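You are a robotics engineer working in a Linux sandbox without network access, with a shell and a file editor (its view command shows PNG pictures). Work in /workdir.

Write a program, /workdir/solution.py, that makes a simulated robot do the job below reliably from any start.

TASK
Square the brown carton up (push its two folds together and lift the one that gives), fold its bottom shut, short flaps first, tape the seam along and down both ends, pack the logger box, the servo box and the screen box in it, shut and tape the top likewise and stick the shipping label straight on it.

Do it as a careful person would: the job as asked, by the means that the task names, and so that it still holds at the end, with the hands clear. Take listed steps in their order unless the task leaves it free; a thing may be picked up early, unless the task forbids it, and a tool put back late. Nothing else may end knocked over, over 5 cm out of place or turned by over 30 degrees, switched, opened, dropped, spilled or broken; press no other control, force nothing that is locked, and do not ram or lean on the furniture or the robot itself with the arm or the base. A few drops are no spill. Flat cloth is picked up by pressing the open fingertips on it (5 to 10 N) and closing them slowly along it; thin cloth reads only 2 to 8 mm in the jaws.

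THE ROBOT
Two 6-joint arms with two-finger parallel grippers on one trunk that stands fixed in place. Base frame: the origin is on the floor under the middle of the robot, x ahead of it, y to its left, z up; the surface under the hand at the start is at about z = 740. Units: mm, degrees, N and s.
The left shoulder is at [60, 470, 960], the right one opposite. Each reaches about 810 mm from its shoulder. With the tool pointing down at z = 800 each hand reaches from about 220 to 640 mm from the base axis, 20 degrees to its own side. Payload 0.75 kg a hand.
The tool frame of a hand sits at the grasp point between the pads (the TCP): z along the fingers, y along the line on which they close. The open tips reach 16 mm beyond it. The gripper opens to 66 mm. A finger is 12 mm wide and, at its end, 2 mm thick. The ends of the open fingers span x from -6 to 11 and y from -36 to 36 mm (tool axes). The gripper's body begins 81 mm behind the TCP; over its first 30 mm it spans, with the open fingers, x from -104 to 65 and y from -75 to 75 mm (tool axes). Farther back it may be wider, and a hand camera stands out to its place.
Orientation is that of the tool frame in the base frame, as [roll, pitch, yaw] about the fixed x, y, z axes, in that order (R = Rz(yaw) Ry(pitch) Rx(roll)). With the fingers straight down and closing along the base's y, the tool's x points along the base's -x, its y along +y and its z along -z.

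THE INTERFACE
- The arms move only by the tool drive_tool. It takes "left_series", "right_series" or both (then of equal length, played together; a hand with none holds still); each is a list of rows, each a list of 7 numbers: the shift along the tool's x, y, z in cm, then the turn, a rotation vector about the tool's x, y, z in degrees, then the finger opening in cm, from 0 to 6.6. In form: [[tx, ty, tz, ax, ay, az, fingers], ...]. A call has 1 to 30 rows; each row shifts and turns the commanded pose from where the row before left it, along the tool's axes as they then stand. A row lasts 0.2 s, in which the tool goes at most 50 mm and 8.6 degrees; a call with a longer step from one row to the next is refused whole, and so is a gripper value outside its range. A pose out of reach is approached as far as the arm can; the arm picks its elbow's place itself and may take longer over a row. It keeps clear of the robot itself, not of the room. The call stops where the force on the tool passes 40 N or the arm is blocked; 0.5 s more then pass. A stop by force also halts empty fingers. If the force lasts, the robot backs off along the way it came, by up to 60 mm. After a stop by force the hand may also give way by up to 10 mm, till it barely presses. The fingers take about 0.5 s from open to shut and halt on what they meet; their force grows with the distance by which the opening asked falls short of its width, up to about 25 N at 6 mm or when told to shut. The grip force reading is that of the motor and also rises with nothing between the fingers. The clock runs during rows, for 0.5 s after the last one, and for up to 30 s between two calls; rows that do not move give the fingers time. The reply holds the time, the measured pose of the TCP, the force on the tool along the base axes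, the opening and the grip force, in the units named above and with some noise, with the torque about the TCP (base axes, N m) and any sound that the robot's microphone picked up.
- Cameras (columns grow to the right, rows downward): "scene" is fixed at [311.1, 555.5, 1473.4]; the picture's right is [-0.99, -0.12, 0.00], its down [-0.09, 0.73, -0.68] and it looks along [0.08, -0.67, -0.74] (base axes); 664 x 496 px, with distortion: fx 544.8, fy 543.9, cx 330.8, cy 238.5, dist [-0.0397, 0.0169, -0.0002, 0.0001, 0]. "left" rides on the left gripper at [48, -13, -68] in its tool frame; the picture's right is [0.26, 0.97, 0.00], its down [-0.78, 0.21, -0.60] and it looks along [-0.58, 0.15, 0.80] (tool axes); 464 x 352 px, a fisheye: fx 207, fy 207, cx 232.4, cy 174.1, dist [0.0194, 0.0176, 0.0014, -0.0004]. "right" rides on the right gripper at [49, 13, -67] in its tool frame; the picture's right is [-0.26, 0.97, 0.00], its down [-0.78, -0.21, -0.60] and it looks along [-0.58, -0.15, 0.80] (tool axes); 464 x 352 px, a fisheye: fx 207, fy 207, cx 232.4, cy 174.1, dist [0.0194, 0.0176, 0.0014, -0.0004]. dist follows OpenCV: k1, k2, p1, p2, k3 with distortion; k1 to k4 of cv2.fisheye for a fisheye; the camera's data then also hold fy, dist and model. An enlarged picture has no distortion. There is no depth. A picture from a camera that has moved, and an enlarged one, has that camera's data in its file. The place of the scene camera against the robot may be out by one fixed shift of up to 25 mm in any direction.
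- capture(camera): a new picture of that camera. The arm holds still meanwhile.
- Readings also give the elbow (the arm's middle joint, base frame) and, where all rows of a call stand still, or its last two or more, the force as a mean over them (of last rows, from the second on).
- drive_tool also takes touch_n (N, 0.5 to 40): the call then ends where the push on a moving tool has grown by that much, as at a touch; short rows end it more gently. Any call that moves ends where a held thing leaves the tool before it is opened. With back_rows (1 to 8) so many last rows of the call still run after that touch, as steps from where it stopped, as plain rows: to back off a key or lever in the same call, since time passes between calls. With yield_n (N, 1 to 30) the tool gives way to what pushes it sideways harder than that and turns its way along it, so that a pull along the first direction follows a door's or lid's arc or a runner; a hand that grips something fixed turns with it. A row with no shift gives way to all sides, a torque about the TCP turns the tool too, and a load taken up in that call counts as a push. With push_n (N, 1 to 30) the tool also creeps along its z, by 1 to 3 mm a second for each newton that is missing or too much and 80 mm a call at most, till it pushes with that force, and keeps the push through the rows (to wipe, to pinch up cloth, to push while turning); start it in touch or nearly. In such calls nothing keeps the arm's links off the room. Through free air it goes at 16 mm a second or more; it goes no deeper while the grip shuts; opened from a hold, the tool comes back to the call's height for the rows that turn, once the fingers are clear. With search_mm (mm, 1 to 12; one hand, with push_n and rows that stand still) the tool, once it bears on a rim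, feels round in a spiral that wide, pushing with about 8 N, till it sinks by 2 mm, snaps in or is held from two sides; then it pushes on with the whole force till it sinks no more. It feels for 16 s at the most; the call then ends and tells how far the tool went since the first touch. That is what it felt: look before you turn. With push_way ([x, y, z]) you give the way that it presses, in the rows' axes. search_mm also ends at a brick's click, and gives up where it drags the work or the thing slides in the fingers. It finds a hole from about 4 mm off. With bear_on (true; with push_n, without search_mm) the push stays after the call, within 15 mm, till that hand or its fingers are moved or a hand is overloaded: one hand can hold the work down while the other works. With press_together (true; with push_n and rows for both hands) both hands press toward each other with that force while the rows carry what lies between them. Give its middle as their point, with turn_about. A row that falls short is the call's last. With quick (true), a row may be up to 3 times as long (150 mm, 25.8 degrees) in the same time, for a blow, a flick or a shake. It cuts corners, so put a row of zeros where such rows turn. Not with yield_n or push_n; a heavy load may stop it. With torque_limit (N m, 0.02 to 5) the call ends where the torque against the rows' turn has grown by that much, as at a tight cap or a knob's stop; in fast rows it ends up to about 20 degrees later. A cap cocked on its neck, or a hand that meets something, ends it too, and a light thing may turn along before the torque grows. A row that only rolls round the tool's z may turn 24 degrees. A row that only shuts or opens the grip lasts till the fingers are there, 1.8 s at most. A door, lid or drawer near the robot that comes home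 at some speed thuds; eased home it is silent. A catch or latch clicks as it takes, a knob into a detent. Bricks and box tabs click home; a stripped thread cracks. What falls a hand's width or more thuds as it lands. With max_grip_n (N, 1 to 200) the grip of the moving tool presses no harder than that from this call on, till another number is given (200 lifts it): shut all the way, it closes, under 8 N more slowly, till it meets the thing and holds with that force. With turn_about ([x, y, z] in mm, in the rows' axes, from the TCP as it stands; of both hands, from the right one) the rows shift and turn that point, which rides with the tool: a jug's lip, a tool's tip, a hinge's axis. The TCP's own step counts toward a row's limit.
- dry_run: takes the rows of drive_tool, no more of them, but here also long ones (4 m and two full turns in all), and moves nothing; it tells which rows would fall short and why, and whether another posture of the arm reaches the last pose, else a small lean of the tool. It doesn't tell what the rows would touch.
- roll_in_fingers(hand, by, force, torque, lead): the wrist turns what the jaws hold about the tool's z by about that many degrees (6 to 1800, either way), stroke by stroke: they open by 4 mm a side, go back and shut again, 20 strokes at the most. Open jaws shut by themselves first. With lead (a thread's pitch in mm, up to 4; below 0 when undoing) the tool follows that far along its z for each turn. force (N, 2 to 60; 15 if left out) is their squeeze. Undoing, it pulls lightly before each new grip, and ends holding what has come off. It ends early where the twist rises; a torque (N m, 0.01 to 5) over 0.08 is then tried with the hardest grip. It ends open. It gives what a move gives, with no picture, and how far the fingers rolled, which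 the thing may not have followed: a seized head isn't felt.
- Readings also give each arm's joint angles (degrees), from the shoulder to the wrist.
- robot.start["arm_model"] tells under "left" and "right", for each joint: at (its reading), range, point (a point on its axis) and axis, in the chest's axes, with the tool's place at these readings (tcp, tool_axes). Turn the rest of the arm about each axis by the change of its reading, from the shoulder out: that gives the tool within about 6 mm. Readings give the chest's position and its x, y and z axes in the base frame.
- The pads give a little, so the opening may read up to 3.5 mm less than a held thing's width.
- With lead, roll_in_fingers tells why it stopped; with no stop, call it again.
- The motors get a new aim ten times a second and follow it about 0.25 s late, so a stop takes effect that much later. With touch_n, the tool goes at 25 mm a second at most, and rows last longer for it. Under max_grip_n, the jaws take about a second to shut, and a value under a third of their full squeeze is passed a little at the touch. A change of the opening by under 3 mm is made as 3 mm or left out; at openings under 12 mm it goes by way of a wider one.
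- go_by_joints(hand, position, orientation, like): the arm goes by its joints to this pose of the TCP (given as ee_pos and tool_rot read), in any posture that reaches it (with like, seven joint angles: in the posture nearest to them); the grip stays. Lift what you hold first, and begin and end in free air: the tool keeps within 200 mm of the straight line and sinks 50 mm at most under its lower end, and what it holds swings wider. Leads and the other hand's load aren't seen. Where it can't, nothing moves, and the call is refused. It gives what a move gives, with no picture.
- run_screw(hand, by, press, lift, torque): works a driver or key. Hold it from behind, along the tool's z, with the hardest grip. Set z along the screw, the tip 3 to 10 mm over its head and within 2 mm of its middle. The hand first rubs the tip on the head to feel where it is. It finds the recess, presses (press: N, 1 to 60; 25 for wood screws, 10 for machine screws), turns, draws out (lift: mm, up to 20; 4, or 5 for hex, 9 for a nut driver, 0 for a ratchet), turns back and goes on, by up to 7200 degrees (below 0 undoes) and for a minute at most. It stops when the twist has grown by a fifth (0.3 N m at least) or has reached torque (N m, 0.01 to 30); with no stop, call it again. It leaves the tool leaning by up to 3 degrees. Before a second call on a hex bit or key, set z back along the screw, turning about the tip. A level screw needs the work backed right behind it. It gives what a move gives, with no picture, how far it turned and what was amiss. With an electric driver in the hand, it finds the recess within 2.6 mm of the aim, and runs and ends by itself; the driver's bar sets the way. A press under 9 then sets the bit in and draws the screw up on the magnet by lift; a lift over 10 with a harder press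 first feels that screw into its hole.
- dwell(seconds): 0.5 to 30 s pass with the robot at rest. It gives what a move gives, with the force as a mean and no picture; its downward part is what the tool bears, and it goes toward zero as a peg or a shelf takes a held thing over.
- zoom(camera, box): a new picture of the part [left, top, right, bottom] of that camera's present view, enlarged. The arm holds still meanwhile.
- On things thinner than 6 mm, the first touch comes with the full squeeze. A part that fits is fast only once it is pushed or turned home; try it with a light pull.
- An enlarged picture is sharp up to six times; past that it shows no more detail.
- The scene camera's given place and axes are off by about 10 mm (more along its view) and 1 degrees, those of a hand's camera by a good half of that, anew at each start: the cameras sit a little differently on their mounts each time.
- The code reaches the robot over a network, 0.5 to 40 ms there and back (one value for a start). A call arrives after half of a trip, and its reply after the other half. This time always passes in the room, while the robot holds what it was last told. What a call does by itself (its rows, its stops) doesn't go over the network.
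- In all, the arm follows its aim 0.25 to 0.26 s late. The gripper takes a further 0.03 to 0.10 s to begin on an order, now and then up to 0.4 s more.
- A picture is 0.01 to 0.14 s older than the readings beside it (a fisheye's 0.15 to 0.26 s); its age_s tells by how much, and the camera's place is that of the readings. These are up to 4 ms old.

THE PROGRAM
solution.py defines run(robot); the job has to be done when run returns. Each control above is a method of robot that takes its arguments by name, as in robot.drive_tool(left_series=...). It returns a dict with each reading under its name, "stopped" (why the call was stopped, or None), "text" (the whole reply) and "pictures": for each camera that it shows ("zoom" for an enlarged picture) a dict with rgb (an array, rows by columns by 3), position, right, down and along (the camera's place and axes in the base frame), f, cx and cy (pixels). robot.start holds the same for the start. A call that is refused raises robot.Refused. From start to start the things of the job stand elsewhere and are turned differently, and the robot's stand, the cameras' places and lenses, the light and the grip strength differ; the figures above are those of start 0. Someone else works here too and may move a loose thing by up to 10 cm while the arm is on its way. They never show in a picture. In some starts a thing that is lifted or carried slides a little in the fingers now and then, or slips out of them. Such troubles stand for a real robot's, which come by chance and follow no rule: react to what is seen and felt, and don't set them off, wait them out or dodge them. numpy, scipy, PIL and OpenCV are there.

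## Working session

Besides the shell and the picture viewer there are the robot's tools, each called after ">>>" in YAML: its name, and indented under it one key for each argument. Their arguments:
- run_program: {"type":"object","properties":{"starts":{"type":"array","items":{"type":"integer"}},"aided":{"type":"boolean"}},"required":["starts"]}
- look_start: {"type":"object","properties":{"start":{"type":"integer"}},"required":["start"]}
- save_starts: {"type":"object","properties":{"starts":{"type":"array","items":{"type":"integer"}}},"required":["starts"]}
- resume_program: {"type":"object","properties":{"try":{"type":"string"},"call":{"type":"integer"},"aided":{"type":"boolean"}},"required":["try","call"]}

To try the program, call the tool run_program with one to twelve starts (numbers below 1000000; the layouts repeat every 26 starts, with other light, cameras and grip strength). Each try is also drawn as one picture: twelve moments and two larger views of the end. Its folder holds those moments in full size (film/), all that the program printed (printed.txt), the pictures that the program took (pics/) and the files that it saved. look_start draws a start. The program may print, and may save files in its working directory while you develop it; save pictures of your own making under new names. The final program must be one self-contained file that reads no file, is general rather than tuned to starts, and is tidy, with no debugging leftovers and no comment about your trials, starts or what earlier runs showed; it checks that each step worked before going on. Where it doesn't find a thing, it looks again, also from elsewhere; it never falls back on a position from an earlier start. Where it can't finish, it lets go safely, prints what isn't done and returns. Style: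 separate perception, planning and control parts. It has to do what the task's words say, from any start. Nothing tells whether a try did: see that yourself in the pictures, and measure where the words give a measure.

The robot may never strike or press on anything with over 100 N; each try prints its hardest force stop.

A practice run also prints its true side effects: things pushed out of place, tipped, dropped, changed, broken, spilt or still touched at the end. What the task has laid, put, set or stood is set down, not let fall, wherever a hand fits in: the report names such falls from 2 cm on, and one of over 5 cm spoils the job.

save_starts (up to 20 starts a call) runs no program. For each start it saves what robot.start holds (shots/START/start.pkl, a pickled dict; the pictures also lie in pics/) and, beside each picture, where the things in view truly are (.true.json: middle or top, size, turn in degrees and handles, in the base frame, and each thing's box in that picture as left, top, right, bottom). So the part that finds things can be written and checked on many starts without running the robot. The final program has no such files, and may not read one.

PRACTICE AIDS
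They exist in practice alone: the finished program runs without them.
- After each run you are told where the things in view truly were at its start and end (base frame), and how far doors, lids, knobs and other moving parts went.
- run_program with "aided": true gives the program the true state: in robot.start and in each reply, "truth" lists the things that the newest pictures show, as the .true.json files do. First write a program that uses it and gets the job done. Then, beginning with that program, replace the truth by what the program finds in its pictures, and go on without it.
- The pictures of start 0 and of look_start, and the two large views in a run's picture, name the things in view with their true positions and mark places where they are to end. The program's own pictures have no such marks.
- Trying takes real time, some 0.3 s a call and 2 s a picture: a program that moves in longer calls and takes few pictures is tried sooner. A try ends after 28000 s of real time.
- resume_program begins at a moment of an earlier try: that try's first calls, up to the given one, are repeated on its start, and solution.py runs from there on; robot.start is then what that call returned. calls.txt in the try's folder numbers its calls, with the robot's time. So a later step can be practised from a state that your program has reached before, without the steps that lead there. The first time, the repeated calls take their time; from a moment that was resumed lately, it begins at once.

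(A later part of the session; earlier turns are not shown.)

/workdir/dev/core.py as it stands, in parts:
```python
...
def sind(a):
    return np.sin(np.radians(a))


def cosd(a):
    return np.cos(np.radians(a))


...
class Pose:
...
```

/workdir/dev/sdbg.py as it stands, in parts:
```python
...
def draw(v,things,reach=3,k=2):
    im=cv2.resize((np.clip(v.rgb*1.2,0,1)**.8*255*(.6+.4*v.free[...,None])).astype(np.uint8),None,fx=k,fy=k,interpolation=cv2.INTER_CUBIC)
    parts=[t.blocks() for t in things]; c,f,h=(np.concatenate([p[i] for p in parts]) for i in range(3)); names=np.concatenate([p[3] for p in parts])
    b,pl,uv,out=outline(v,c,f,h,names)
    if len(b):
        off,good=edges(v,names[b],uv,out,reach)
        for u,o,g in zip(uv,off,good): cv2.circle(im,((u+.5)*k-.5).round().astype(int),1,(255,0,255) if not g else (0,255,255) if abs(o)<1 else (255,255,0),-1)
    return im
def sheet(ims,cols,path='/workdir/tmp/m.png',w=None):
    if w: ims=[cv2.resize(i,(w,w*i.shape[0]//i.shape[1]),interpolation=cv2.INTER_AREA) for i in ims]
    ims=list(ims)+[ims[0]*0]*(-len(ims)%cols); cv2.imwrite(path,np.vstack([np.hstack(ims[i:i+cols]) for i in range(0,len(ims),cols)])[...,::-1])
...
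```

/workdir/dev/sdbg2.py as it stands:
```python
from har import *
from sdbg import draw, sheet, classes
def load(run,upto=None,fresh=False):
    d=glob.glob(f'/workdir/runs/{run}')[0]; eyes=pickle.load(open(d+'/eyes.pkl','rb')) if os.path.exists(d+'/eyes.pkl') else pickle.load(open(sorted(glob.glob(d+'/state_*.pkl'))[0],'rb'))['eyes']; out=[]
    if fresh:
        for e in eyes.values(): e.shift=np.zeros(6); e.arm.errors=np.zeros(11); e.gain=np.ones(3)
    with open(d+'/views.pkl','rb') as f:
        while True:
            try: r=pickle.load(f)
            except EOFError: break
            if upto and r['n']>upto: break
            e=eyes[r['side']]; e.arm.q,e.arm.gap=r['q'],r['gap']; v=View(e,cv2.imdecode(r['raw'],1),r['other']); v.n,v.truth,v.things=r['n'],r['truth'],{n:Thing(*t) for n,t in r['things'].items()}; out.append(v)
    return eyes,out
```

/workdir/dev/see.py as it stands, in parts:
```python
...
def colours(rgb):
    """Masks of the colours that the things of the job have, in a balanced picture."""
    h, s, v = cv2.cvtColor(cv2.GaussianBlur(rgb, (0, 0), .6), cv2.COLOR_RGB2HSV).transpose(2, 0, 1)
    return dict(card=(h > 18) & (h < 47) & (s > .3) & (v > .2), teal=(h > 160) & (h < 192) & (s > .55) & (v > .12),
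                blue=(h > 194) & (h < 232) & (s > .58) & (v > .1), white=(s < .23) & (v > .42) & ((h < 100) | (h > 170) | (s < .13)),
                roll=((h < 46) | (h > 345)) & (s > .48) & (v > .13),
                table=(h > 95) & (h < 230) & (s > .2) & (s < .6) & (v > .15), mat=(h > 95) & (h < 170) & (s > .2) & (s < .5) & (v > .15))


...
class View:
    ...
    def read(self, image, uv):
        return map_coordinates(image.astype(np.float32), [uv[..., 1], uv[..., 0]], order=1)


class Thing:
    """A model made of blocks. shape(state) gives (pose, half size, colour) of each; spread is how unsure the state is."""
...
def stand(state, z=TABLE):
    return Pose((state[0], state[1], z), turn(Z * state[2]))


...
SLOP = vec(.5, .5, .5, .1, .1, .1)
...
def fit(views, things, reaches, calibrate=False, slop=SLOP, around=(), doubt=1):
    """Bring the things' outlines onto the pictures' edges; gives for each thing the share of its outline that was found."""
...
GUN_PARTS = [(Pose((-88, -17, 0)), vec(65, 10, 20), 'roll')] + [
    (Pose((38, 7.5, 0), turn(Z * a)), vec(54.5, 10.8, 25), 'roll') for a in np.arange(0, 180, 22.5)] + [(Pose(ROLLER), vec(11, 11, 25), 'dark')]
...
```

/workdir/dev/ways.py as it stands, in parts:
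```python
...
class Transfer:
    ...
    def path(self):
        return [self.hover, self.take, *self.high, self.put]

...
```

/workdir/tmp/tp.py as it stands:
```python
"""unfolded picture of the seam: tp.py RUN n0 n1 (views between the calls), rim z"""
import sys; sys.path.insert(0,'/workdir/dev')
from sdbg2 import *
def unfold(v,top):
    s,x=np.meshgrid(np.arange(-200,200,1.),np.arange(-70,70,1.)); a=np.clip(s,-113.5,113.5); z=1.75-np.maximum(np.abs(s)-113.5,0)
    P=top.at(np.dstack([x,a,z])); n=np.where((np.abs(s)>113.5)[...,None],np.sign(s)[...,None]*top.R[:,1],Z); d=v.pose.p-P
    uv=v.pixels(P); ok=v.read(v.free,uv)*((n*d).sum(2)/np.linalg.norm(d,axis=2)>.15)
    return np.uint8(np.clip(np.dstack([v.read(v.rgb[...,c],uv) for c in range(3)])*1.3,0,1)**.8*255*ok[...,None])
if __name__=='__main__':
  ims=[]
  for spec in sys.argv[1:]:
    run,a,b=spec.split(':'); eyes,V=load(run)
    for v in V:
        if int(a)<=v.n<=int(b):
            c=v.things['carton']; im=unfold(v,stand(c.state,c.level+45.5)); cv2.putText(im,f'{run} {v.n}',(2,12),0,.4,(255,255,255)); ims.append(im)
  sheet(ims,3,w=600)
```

View /workdir/tmp/m.png

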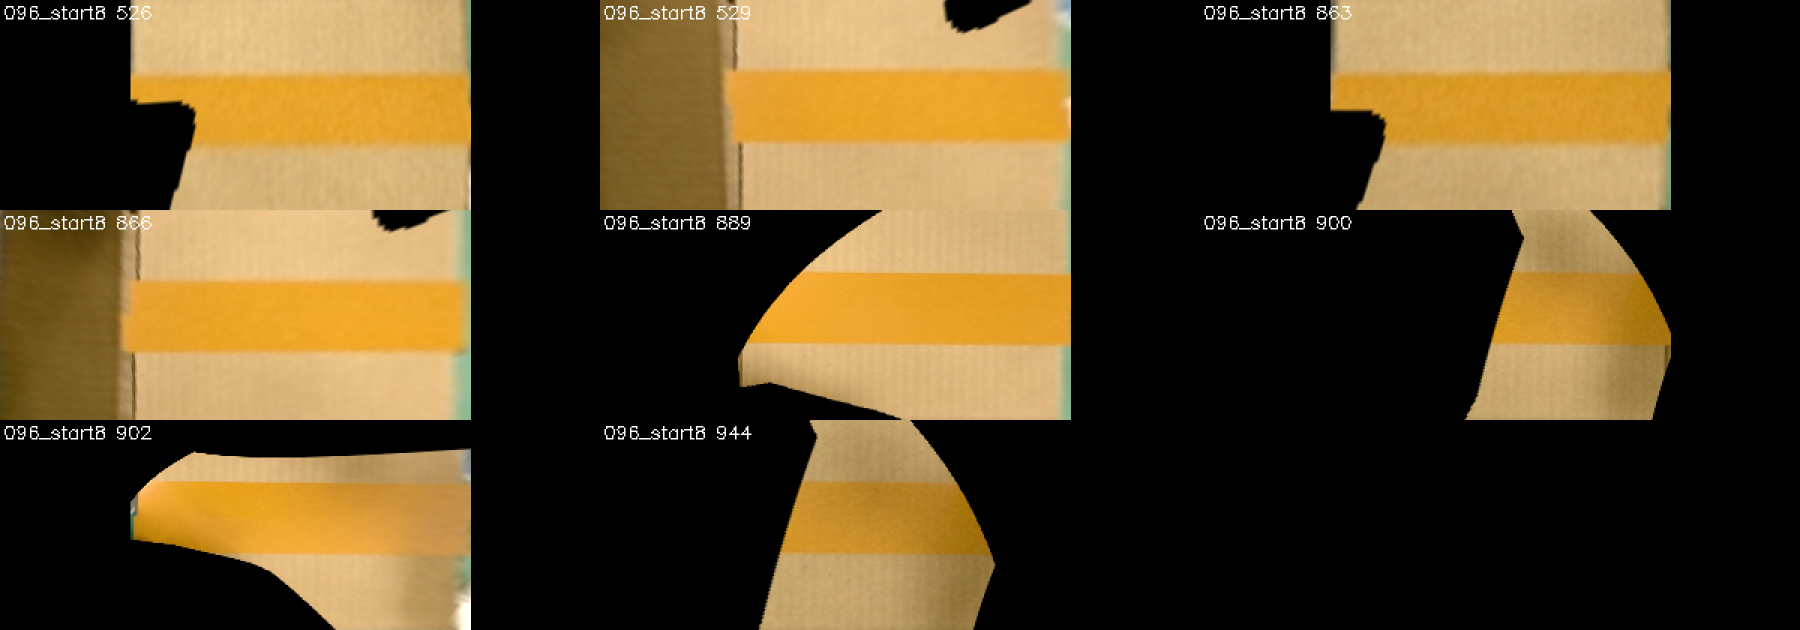

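```bash
cd /workdir
python - <<'E'
p='dev/see.py'; s=open(p).read()
s=s.replace("                roll=((h < 46)","                red=((h < 19) | (h > 325)) & (s > .4) & (v > .06), roll=((h < 46)")
open(p,'w').write(s)
E
cat > tmp/g1.py <<'E'
import sys; sys.path.insert(0,'/workdir/dev')
from sdbg2 import *
np.set_printoptions(precision=2)
def shape(st):
    x0,x1,y,hy,hz,r,dz=st[3:]
    F=stand(st,TABLE+29+dz)
    return [(F@Pose(((x0+x1)/2,y,0)),vec((x1-x0)/2-1.5*sind(2*a),hy-r+r*cosd(a),hz-r+r*sind(a)),'red') for a in (0,30,60,90)]+[(stand(st,TABLE+29)@p,h,'roll') for p,h,c in GUN_PARTS[1:-1]]
ims=[]
for run,ns in (('096_start0',(300,308)),('096_start8',(452,463,523))):
    eyes,V=load(run); sel=[v for v in V if v.side=='right' and (v.n in ns or v.n<70)]
    g=[v for v in V if v.n==ns[0]][0].things['tape gun'].state
    T=Thing(shape,[*g,-153,-23,-17,12,20,6,0],[3,3,1,5,5,2,2,2,2,1])
    print(fit(sel,[T],(8,6,4,3,2,2),slop=SLOP*.5),T.state,np.sqrt(np.diag(fit.last['cov']))[:10])
    ims+=[draw(v,[T]) for v in sel if v.n in ns]
sheet(ims,3,w=640)
E
python tmp/g1.py
```

```text
Traceback (most recent call last):
  File "/workdir/tmp/g1.py", line 10, in <module>
    eyes,V=load(run); sel=[v for v in V if v.side=='right' and (v.n in ns or v.n<70)]
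                                           ^^^^^^
AttributeError: 'View' object has no attribute 'side'
```

View /workdir/tmp/m.png

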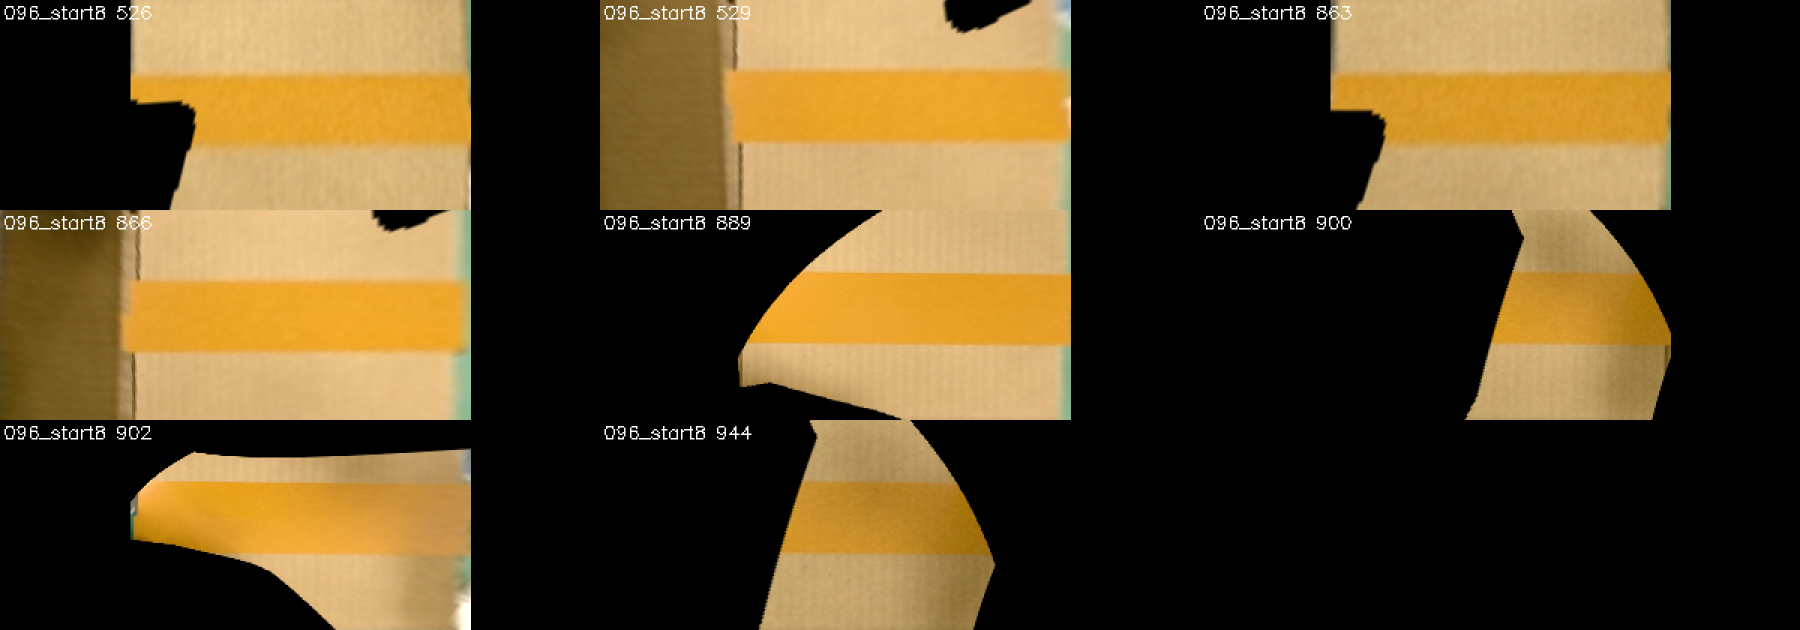

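```bash
cd /workdir && ls && wc -l dev/*.py
```

```text
dev
dev_ctx9_backup
dev_old
mont.py
pics
runs
shots
solution.py
start0
tmp
   156 dev/base.py
    59 dev/bot.py
    12 dev/c1.py
    31 dev/c2.py
    15 dev/c3.py
   375 dev/core.py
    66 dev/dbg.py
    72 dev/ex.py
    82 dev/fit.py
    37 dev/hand.py
    90 dev/har.py
     8 dev/hist.py
    17 dev/id.py
    11 dev/id2.py
    11 dev/id3.py
   328 dev/job.py
   638 dev/job2.py
    17 dev/ortho.py
    25 dev/ov.py
    85 dev/plan.py
    33 dev/sdbg.py
    13 dev/sdbg2.py
   402 dev/see.py
    24 dev/shapes.py
   221 dev/ways.py
  2828 total
```

```bash
cd /workdir && cat dev/core.py dev/plan.py
```

```text
"""geometry, kinematics, low-level control"""
import numpy as np
from scipy.spatial.transform import Rotation

SIDES = ('left', 'right')
X, Y, Z = np.eye(3)
TABLE = 740.0
TIP = 16 * Z


def vec(*a):
    return np.array(a, float)


def unit(v):
    return np.asarray(v, float) / np.linalg.norm(v)


def norm(v):
    return float(np.linalg.norm(v))


def sind(a):
    return np.sin(np.radians(a))


def cosd(a):
    return np.cos(np.radians(a))


def atand(y, x):
    return np.degrees(np.arctan2(y, x))


def wrap(a, period=360):
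    return (a + period / 2) % period - period / 2


def cross(a, b):
    return np.array([a[1] * b[2] - a[2] * b[1], a[2] * b[0] - a[0] * b[2], a[0] * b[1] - a[1] * b[0]])


def turn(v):
    """Rotation matrix of a rotation vector in degrees."""
    a = norm(v)
    if a < 1e-9:
        return np.eye(3)
    x, y, z = v / a
    k = np.array([[0, -z, y], [z, 0, -x], [-y, x, 0]])
    return np.eye(3) + sind(a) * k + (1 - cosd(a)) * k @ k


def rotvec(R):
    return Rotation.from_matrix(R).as_rotvec(degrees=True)


def axes(z, x=None, y=None):
    """Right-handed axes with this z, and x or y as near to the given one as can be."""
    z = unit(z)
    y = unit(cross(z, x)) if y is None else unit(y - z * (y @ z))
    return np.c_[cross(y, z), y, z]


class Pose:
    def __init__(self, p=(0, 0, 0), R=np.eye(3)):
        self.p, self.R = np.array(p, float), R

    def __matmul__(self, other):
        return Pose(self.at(other.p), self.R @ other.R)

    def __add__(self, shift):
        return Pose(self.p + shift, self.R)

    def __sub__(self, shift):
        return Pose(self.p - shift, self.R)

    def inv(self):
        return Pose(-self.p @ self.R, self.R.T)

    def at(self, *point):
        return np.array(point if len(point) == 3 else point[0], float) @ self.R.T + self.p

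    def local(self, point):
        return (point - self.p) @ self.R

    def nudged(self, d):
        return Pose(self.p + d[:3], turn(d[3:]) @ self.R)

    def minus(self, other):
        return np.r_[self.p - other.p, rotvec(self.R @ other.R.T)]

    def turned(self, v, about):
        R = turn(v)
        return Pose(about + R @ (self.p - about), R @ self.R)

    def toward(self, other, share):
        return self.nudged(other.minus(self) * share)


UPPER, FORE, HAND = np.hypot(300, 60), 300.0, 199.7
LIMITS = np.array([[-175, -104, 2, -175, -105, -175], [175, 70, 178, 175, 126, 175]], float)
TOOL_AXES = np.array([[0, 0, 1], [0, 1, 0], [-1, 0, 0.]])
SIGN = {'left': 1, 'right': -1}


def shoulder(side):
    return vec(60, 470 * SIGN[side], 960)


def chain(side, q):
    """Tool pose, and a point and the direction of each joint's axis."""
    s, S = SIGN[side], shoulder(side)
    upper = turn(-s * q[0] * Z) @ turn(q[1] * Y)
    elbow = S + upper @ vec(60, 0, 300)
    fore = upper @ turn((q[2] - 90) * Y)
    wrist = elbow + fore[:, 0] * FORE
    hand = fore @ turn(-s * q[3] * X) @ turn(q[4] * Y)
    tool = Pose(wrist + hand[:, 0] * HAND, hand @ turn(-s * q[5] * X) @ TOOL_AXES)
    return (tool, np.array([S, S, elbow, wrist, wrist, wrist]),
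            np.array([-s * Z, upper[:, 1], upper[:, 1], -s * fore[:, 0], hand[:, 1], -s * hand[:, 0]]))


def fk(side, q):
    return chain(side, q)[0]


def ik(side, pose, near=None, margin=0, by_bend=False):
    """Joint angles for a pose (the wrist's posture nearest to near), or None."""
    s = SIGN[side]
    w = pose.p - pose.R[:, 2] * HAND - shoulder(side)
    d = norm(w)
    if not 60 < d < UPPER + FORE - 1:
        return None
    azimuth, rise = atand(w[1], w[0]), atand(w[2], np.hypot(w[0], w[1]))
    upper = rise + np.degrees(np.arccos((UPPER ** 2 + d * d - FORE ** 2) / (2 * UPPER * d)))
    fore = rise - np.degrees(np.arccos((FORE ** 2 + d * d - UPPER ** 2) / (2 * FORE * d)))
    q2 = atand(300, 60) - upper
    T = (turn(azimuth * Z) @ turn(-fore * Y)).T @ pose.R
    z, found = T[:, 2], []
    for flip in (1, -1):
        bend = flip * np.degrees(np.arccos(np.clip(z[0], -1, 1)))
        roll = atand(flip * z[1], -flip * z[2])
        rest = (turn(roll * X) @ turn(bend * Y)).T @ T
        found.append(vec(-s * azimuth, q2, 90 - fore - q2, -s * roll, bend, -s * atand(rest[2, 1], rest[1, 1])))
    q = found[0] if near is None else min(found, key=lambda q: np.abs(wrap(q - near))[[4] if by_bend else [3, 4, 5]].sum())
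    if margin is None or (np.all(q > LIMITS[0] + margin) and np.all(q < LIMITS[1] - margin)):
        return q
    return None


def weight_torques(side, q, load=(0, Z)):
    tool, points, dirs = chain(side, q)
    S, elbow, wrist = points[1:4]
    parts = [(.8, (S + elbow) / 2, 1), (.8, elbow + (wrist - elbow) * .61, 2), (.85, tool.at(0, 0, -107), 5),
             (load[0], tool.at(load[1]), 5)]
    tau = np.zeros(6)
    for mass, centre, last in parts:
        arm = (centre - points) / 1000
        tau[:last + 1] += (9.81 * mass * (dirs[:, 1] * arm[:, 0] - dirs[:, 0] * arm[:, 1]))[:last + 1]
    return tau


def filled(poses):
    """The path through these poses in short steps."""
    path = poses[:1]
    for a, b in zip(poses, poses[1:]):
        d = b.minus(a)
        n = int(max(norm(d[:3]) / 50, norm(d[3:]) / 12)) + 1
        path += [a.nudged(d * k / n) for k in range(1, n + 1)]
    return path


def posture(side, poses, now=None):
    """(room to the joints' ends in degrees, first joint angles) of the wrist posture that suits a path best."""
    found, poses = [], filled(poses)
    for near in (vec(0, 0, 0, 0, 90, 0), vec(0, 0, 0, 0, -90, 0)) if now is None else (now,):
        room, path = 60, []
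        for pose in poses:
            q = ik(side, pose, path[-1] if path else near, None, by_bend=not path and now is None)
            if q is None:
                room = -360
                break
            step = np.abs(q - path[-1]).max() if path else 0
            room = min(room, *(q - LIMITS[0]), *((LIMITS[1] - q) * (1, 3, 1, 1, 1, 1)), 2 * (q[2] - 20), 70 - step)
            path.append(q)
        found.append((room - .02 * np.abs([q[3:] for q in path] or 0).mean(), path[0] if path else None))
    return max(found, key=lambda f: f[0])


SAG, GIVE = vec(0, .137, .125, .68, .32, .3), vec(.73, .17, .15, .62, .31, 3)
DRAG, DRAG_LOAD = vec(.13, .2, .5, .2, .3, .2), vec(0, .09, 0, 0, 0, 0)


class Failed(Exception):
    pass


class Arm:
    """What is known of one arm. Poses are true ones: the readings corrected by the errors of its joints and of its base."""

    def __init__(self, side, reading):
        self.side = side
        self.errors = np.zeros(11)
        self.load = (0, Z)
        self.grip = 66.0
        self.read(reading)
        self.settle()

    def read(self, r):
        s = self.side
        self.reading = Pose(r[s + '_ee_pos'], Rotation.from_euler('xyz', r[s + '_tool_rot'], degrees=True).as_matrix())
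        joints = np.delete(np.array(r[s + '_joint angles'], float), 2)
        q = ik(s, self.reading, joints, None)
        self.q = joints if q is None or np.abs(q - joints).max() > 3 else q
        self.force = np.array(r[s + '_contact_force'], float)
        self.moment = np.array(r[s + '_moment'], float)
        self.gap, self.squeeze = r[s + '_finger_gap'], r[s + '_grasp_force']

    @property
    def offset(self):
        return self.errors[:6]

    @property
    def base(self):
        return Pose().turned(vec(*self.errors[9:], 0), shoulder(self.side)) + self.errors[6:9]

    @property
    def pose(self):
        return self.base @ fk(self.side, self.q + self.offset)

    @property
    def error(self):
        return self.pose.minus(self.goal)

    def settle(self):
        """After a stop the robot's command is where the arm stands."""
        self.goal, self.aim, self.lead, self.sent, self.strain = self.pose, self.q, np.zeros(6), self.reading, np.zeros(9)
        self.ease()

    def ease(self):
        """Have the next move drop the correction and the push."""
        self.fix, self.push = np.zeros(6), (np.zeros(3), TIP)

    def command(self, goal, strain, near, lead):
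        """Joint target, friction lead and the pose to command so that the tool truly comes to goal; strain is a correction and a force."""
        q = ik(self.side, self.base.inv() @ goal.nudged(strain[:6]), near, None)
        if q is None or np.abs(q - near).max() > (100 if abs(q[4]) > 15 else 200) or np.any((q - self.offset - LIMITS[0]) * (LIMITS[1] - q + self.offset) < 0):
            raise Failed(f'the {self.side} hand cannot reach {goal.p.round()}')
        q = q - self.offset
        tau = weight_torques(self.side, q, self.load)
        drag = DRAG + DRAG_LOAD * np.abs(tau)
        lead = np.zeros(6) if lead is None else np.clip(lead + 8 * (q - near), -drag, drag)
        tool, points, dirs = chain(self.side, q)
        press = np.cross(dirs, tool.at(self.push[1]) - points) @ strain[6:] / 1000
        return q, lead, fk(self.side, q - SAG * tau + GIVE * press + lead)


class Control:
    def __init__(self, robot):
        self.robot = robot
        self.arms = {s: Arm(s, robot.start) for s in SIDES}
        self.reply = robot.start

    def __getitem__(self, side):
        return self.arms[side]

    def call(self, name, **args):
        try:
            reply = getattr(self.robot, name)(**args)
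        except self.robot.Refused as refusal:
            raise Failed(f'the robot refuses a move: {refusal}')
        if 'left_ee_pos' in reply:
            self.reply = reply
            for arm in self.arms.values():
                arm.read(reply)
        return reply

    def jump(self, side, goal, near=None):
        """Go by the joints, through free air."""
        arm = self[side]
        arm.ease()
        arm.strain = np.zeros(9)
        q = ik(side, goal, near)
        if q is None:
            raise Failed(f'the {side} hand cannot reach {goal.p.round()}')
        q, _, sent = arm.command(goal, arm.strain, q, None)
        reply = self.call('go_by_joints', hand=side, position=sent.p.tolist(), like=np.insert(q, 2, 0).tolist(),
                          orientation=Rotation.from_matrix(sent.R).as_euler('xyz', degrees=True).tolist())
        arm.goal, arm.aim, arm.sent, arm.lead = goal, q, sent, np.zeros(6)
        for s in SIDES:
            if reply['stopped'] and (s == side or f'({s} hand)' in reply['stopped']):
                self[s].settle()
        return not reply['stopped']

    def move(self, paths, speed=150, spin=30, grip={}, push={}, wait=0, relax=True, **options):
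        """Move the hands together through their lists of poses; False if the robot stopped on the way.

        push gives a hand's force (one, or one for each pose) and the point of the tool at which it acts."""
        paths = {s: p if isinstance(p, list) else [p] for s, p in paths.items()}
        count = max(map(len, paths.values()))
        goals = {s: [(self[s].goal, self[s].strain)] for s in paths}
        for i in range(count):
            ends = {s: (p[min(i, len(p) - 1)] or goals[s][-1][0], np.r_[self[s].fix, np.broadcast_to(push.get(s, self[s].push)[0], (count, 3))[i]])
                    for s, p in paths.items()}
            steps = [ends[s][0].minus(goals[s][-1][0]) + (ends[s][1] - goals[s][-1][1])[:6] for s in paths]
            n = int(np.ceil(max(max(norm(d[:3]) / speed, norm(d[3:]) / spin, .01) for d in steps) * 5 - 1e-6))
            for s in paths:
                (pose, before), (end, after) = goals[s][-1], ends[s]
                goals[s] += [(pose.toward(end, k / n), before + (after - before) * k / n) for k in range(1, n + 1)]
        plan = {}
        for s in paths:
            arm = self[s]
            arm.grip, arm.strain = grip.get(s, arm.grip), goals[s][-1][1]
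            arm.push = (arm.strain[6:], push.get(s, arm.push)[1])
            plan[s] = [(arm.goal, arm.aim, arm.lead, arm.sent)]
            for goal, strain in goals[s][1:] + goals[s][-1:] * (wait + relax):
                plan[s].append((goal, *arm.command(goal, strain, *plan[s][-1][1:3])))
            if relax:
                plan[s].append((goal, *arm.command(goal, strain, plan[s][-1][1], None)))
        return self.play(plan, options)

    def play(self, plan, options, tries=3):
        """Send each hand's list of (goal, joints, lead, command), which begins with its present state."""
        lists = list(plan.values())
        for i in reversed(range(1, len(lists[0]))):
            steps = [rows[i][3].minus(rows[i - 1][3]) for rows in lists]
            n = int(max(max(norm(d[:3]) / 45, norm(d[3:]) / 8) for d in steps)) + 1
            for rows in lists:
                rows[i:i] = [(*rows[i][:3], rows[i - 1][3].toward(rows[i][3], k / n)) for k in range(1, n)]
        for first in range(0, len(lists[0]) - 1, 30):
            part = {s: rows[first:first + 31] for s, rows in plan.items()}
            series = {s + '_series': [[*(a[3].local(b[3].p) / 10).tolist(), *rotvec(a[3].R.T @ b[3].R).tolist(), self[s].grip / 10]
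                                      for a, b in zip(rows, rows[1:])] for s, rows in part.items()}
            reply = self.call('drive_tool', **series, **options)
            short = [s for s in part if f'{s} hand out of reach' in reply['text']]
            stopped = reply['stopped'] or (short and 'out of reach')
            reached = len(part[s := next(iter(part))]) - 1
            if stopped:
                reached = min(range(reached + 1), key=lambda k: sum(norm(rows[k][3].minus(self[s].reading)) for s, rows in part.items()))
            for s, rows in part.items():
                arm = self[s]
                arm.goal, arm.aim, arm.lead, arm.sent = rows[reached]
                if reply['stopped'] and (f'({s} hand)' in stopped or len(part) == 1):
                    arm.settle()
                elif s in short:
                    arm.goal, arm.aim, arm.sent = arm.pose, arm.q, arm.sent.nudged(arm.error)
            if stopped and 'left the tool' in stopped and tries:
                rest = {s: [(self[s].goal, self[s].aim, self[s].lead, self[s].sent)] + rows[first + reached:] for s, rows in plan.items()}
                return self.play(rest, options, tries - 1)
            if stopped:
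                return False
        return True

    def trim(self, *sides, tol=1.2, free=(), tries=3):
        """Correct what is left between the hands and their goals, but for the free directions."""
        for _ in range(tries):
            off = []
            for s in sides:
                e = self[s].error
                for d in free:
                    e[:3] -= d * (e[:3] @ d)
                if norm(e[:3]) > tol or norm(e[3:]) > max(1, tol / 2):
                    self[s].fix = np.clip(self[s].fix - .8 * np.clip(e, -10, 10), -25, 25)
                    off.append(s)
            if not off or not self.move({s: None for s in off}):
                break

    def follow(self, paths, gain=.7, most=30, **options):
        """Go through the poses one by one against a load, making up for what the arms give way."""
        for poses in zip(*paths.values()):
            if not self.move(dict(zip(paths, poses)), relax=False, **options):
                return False
            for s in paths:
                self[s].fix[:3] = np.clip(self[s].fix[:3] - gain * self[s].error[:3], -most, most)
        return True
from core import *

HAND_BALLS = np.array([(0, 30, 0, 18), (0, -30, 0, 18), (0, 0, 0, 18), (0, 32, -45, 32), (0, -32, -45, 32), (0, 55, -90, 28), (0, -55, -90, 28),
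                       (0, 0, -90, 35), (-88, 0, -122, 40), (-45, 0, -125, 30), (45, 0, -88, 32), (0, 0, -150, 42), (0, 0, -200, 45)], float)


FINGER = np.array([(x, y, z) for xs, ys, z in (((-4, 9), (0, 2), 16), ((-10, 14), (1, 8), 1), ((-15, 18), (1, 14), -14), ((-21, 23), (2, 20), -29),
                                               ((-28, 28), (4, 28), -52)) for x in xs for y in ys], float)
BODY = np.array([(x, y, z) for xs, ys, zs in (((-8, 8), range(-75, 76, 25), (-71,)), ((-22, 22), range(-75, 76, 25), (-83, -106)),
                                              ((42, 65), (-24, 0, 24), (-76, -100)), ((-104,), (-25, 0, 25), (-102,)),
                                              ((-116, -72), (-25, 0, 25), (-125, -146)), ((-35, 30), (-28, 28), (-150, -200)))
                 for x in xs for y in ys for z in zs], float)


def hand_points(pose, gap):
    """Points on the outline of a hand, as balls without a radius."""
    one = FINGER + Y * gap / 2
    points = pose.at(np.vstack([one, one * vec(1, -1, 1), BODY]))
    return np.c_[points, np.zeros(len(points))]


def balls(side, q, held=()):
    """Balls (x, y, z, radius) that cover the hand, what it holds and the arm."""
    tool, points, _ = chain(side, q)
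    S, elbow, wrist = points[1:4]
    hand = np.vstack([HAND_BALLS, *held])
    arm = [(*(wrist + (elbow - wrist) * t), 42) for t in (.2, .4, .6, .8, 1)] + [(*(elbow + (S - elbow) * t), 48) for t in (.2, .4)]
    return np.vstack([np.c_[tool.at(hand[:, :3]), hand[:, 3]], arm])


def depth(points, block):
    """Distance of points from a block (pose, half size); below zero inside it."""
    d = np.abs(block[0].local(points)) - block[1]
    return np.linalg.norm(np.maximum(d, 0), axis=1) + np.minimum(d.max(1), 0)


def clearance(mine, blocks, other=None):
    gaps = [(depth(mine[:, :3], b) - mine[:, 3]).min() for b in blocks]
    if other is not None:
        gaps.append((np.linalg.norm(mine[:, None, :3] - other[:, :3], axis=2) - mine[:, 3:] - other[:, 3]).min())
    return min(gaps)


def route(side, start, end, blocks, other, held=(), margin=30):
    """Joint angles to pass through from start to end, clear of the blocks and of the other arm's balls."""
    room = lambda q: clearance(balls(side, q, held), blocks, other)
    weights = vec(3, 2.5, 2, 1, 1, .6)
    far = lambda a, b: norm((a - b) * weights)
    tight = [(q, room(q) - 2) for q in (start, end)]

    def free(a, b):
        shares = np.linspace(0, 1, int(far(a, b) / 12) + 3)[1:-1]
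        for t in sorted(shares, key=lambda t: abs(t - .5) % .25):
            q = a + (b - a) * t
            if room(q) < min(margin, *(least + far(q, at) / 3 for at, least in tight)):
                return False
        return True

    if free(start, end):
        return [end]
    rng, found = np.random.default_rng(0), []
    for n in range(1500):
        shares = np.sort(rng.uniform(-.1, 1.1, 1 + (n > 300)))
        vias = [np.clip(start + (end - start) * t + rng.normal(size=6) * min(45, 15 + n / 10), LIMITS[0] + 8, LIMITS[1] - 8) for t in shares]
        path = [start, *vias, end]
        length = sum(far(a, b) for a, b in zip(path, path[1:]))
        if all(length < f[0] for f in found) and all(room(q) > margin for q in vias) and all(free(a, b) for a, b in zip(path, path[1:])):
            found.append((length, path[1:]))
        if found and n > 120:
            return found[-1][1]
    raise Failed(f'there is no free way for the {side} arm')


def hops(side, start, end):
    """A straight way of the joints, split till the tool keeps near a straight line in each part."""
    a, b = fk(side, start).p, fk(side, end).p
    between = [(fk(side, start + (end - start) * t).p, a + (b - a) * t) for t in (.25, .5, .75)]
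    if all(norm(p - line) < 110 and p[2] > min(a[2], b[2]) - 25 for p, line in between) and np.abs(end - start).max() < 150:
        return [end]
    middle = (start + end) / 2
    return hops(side, start, middle) + hops(side, middle, end)


ROOM = [(Pose((500, 0, TABLE - 100)), vec(1000, 1500, 100)), (Pose((-140, 0, 733)), vec(300, 700, 100)),
        (Pose((1040, 0, 900)), vec(300, 1500, 250))]
```

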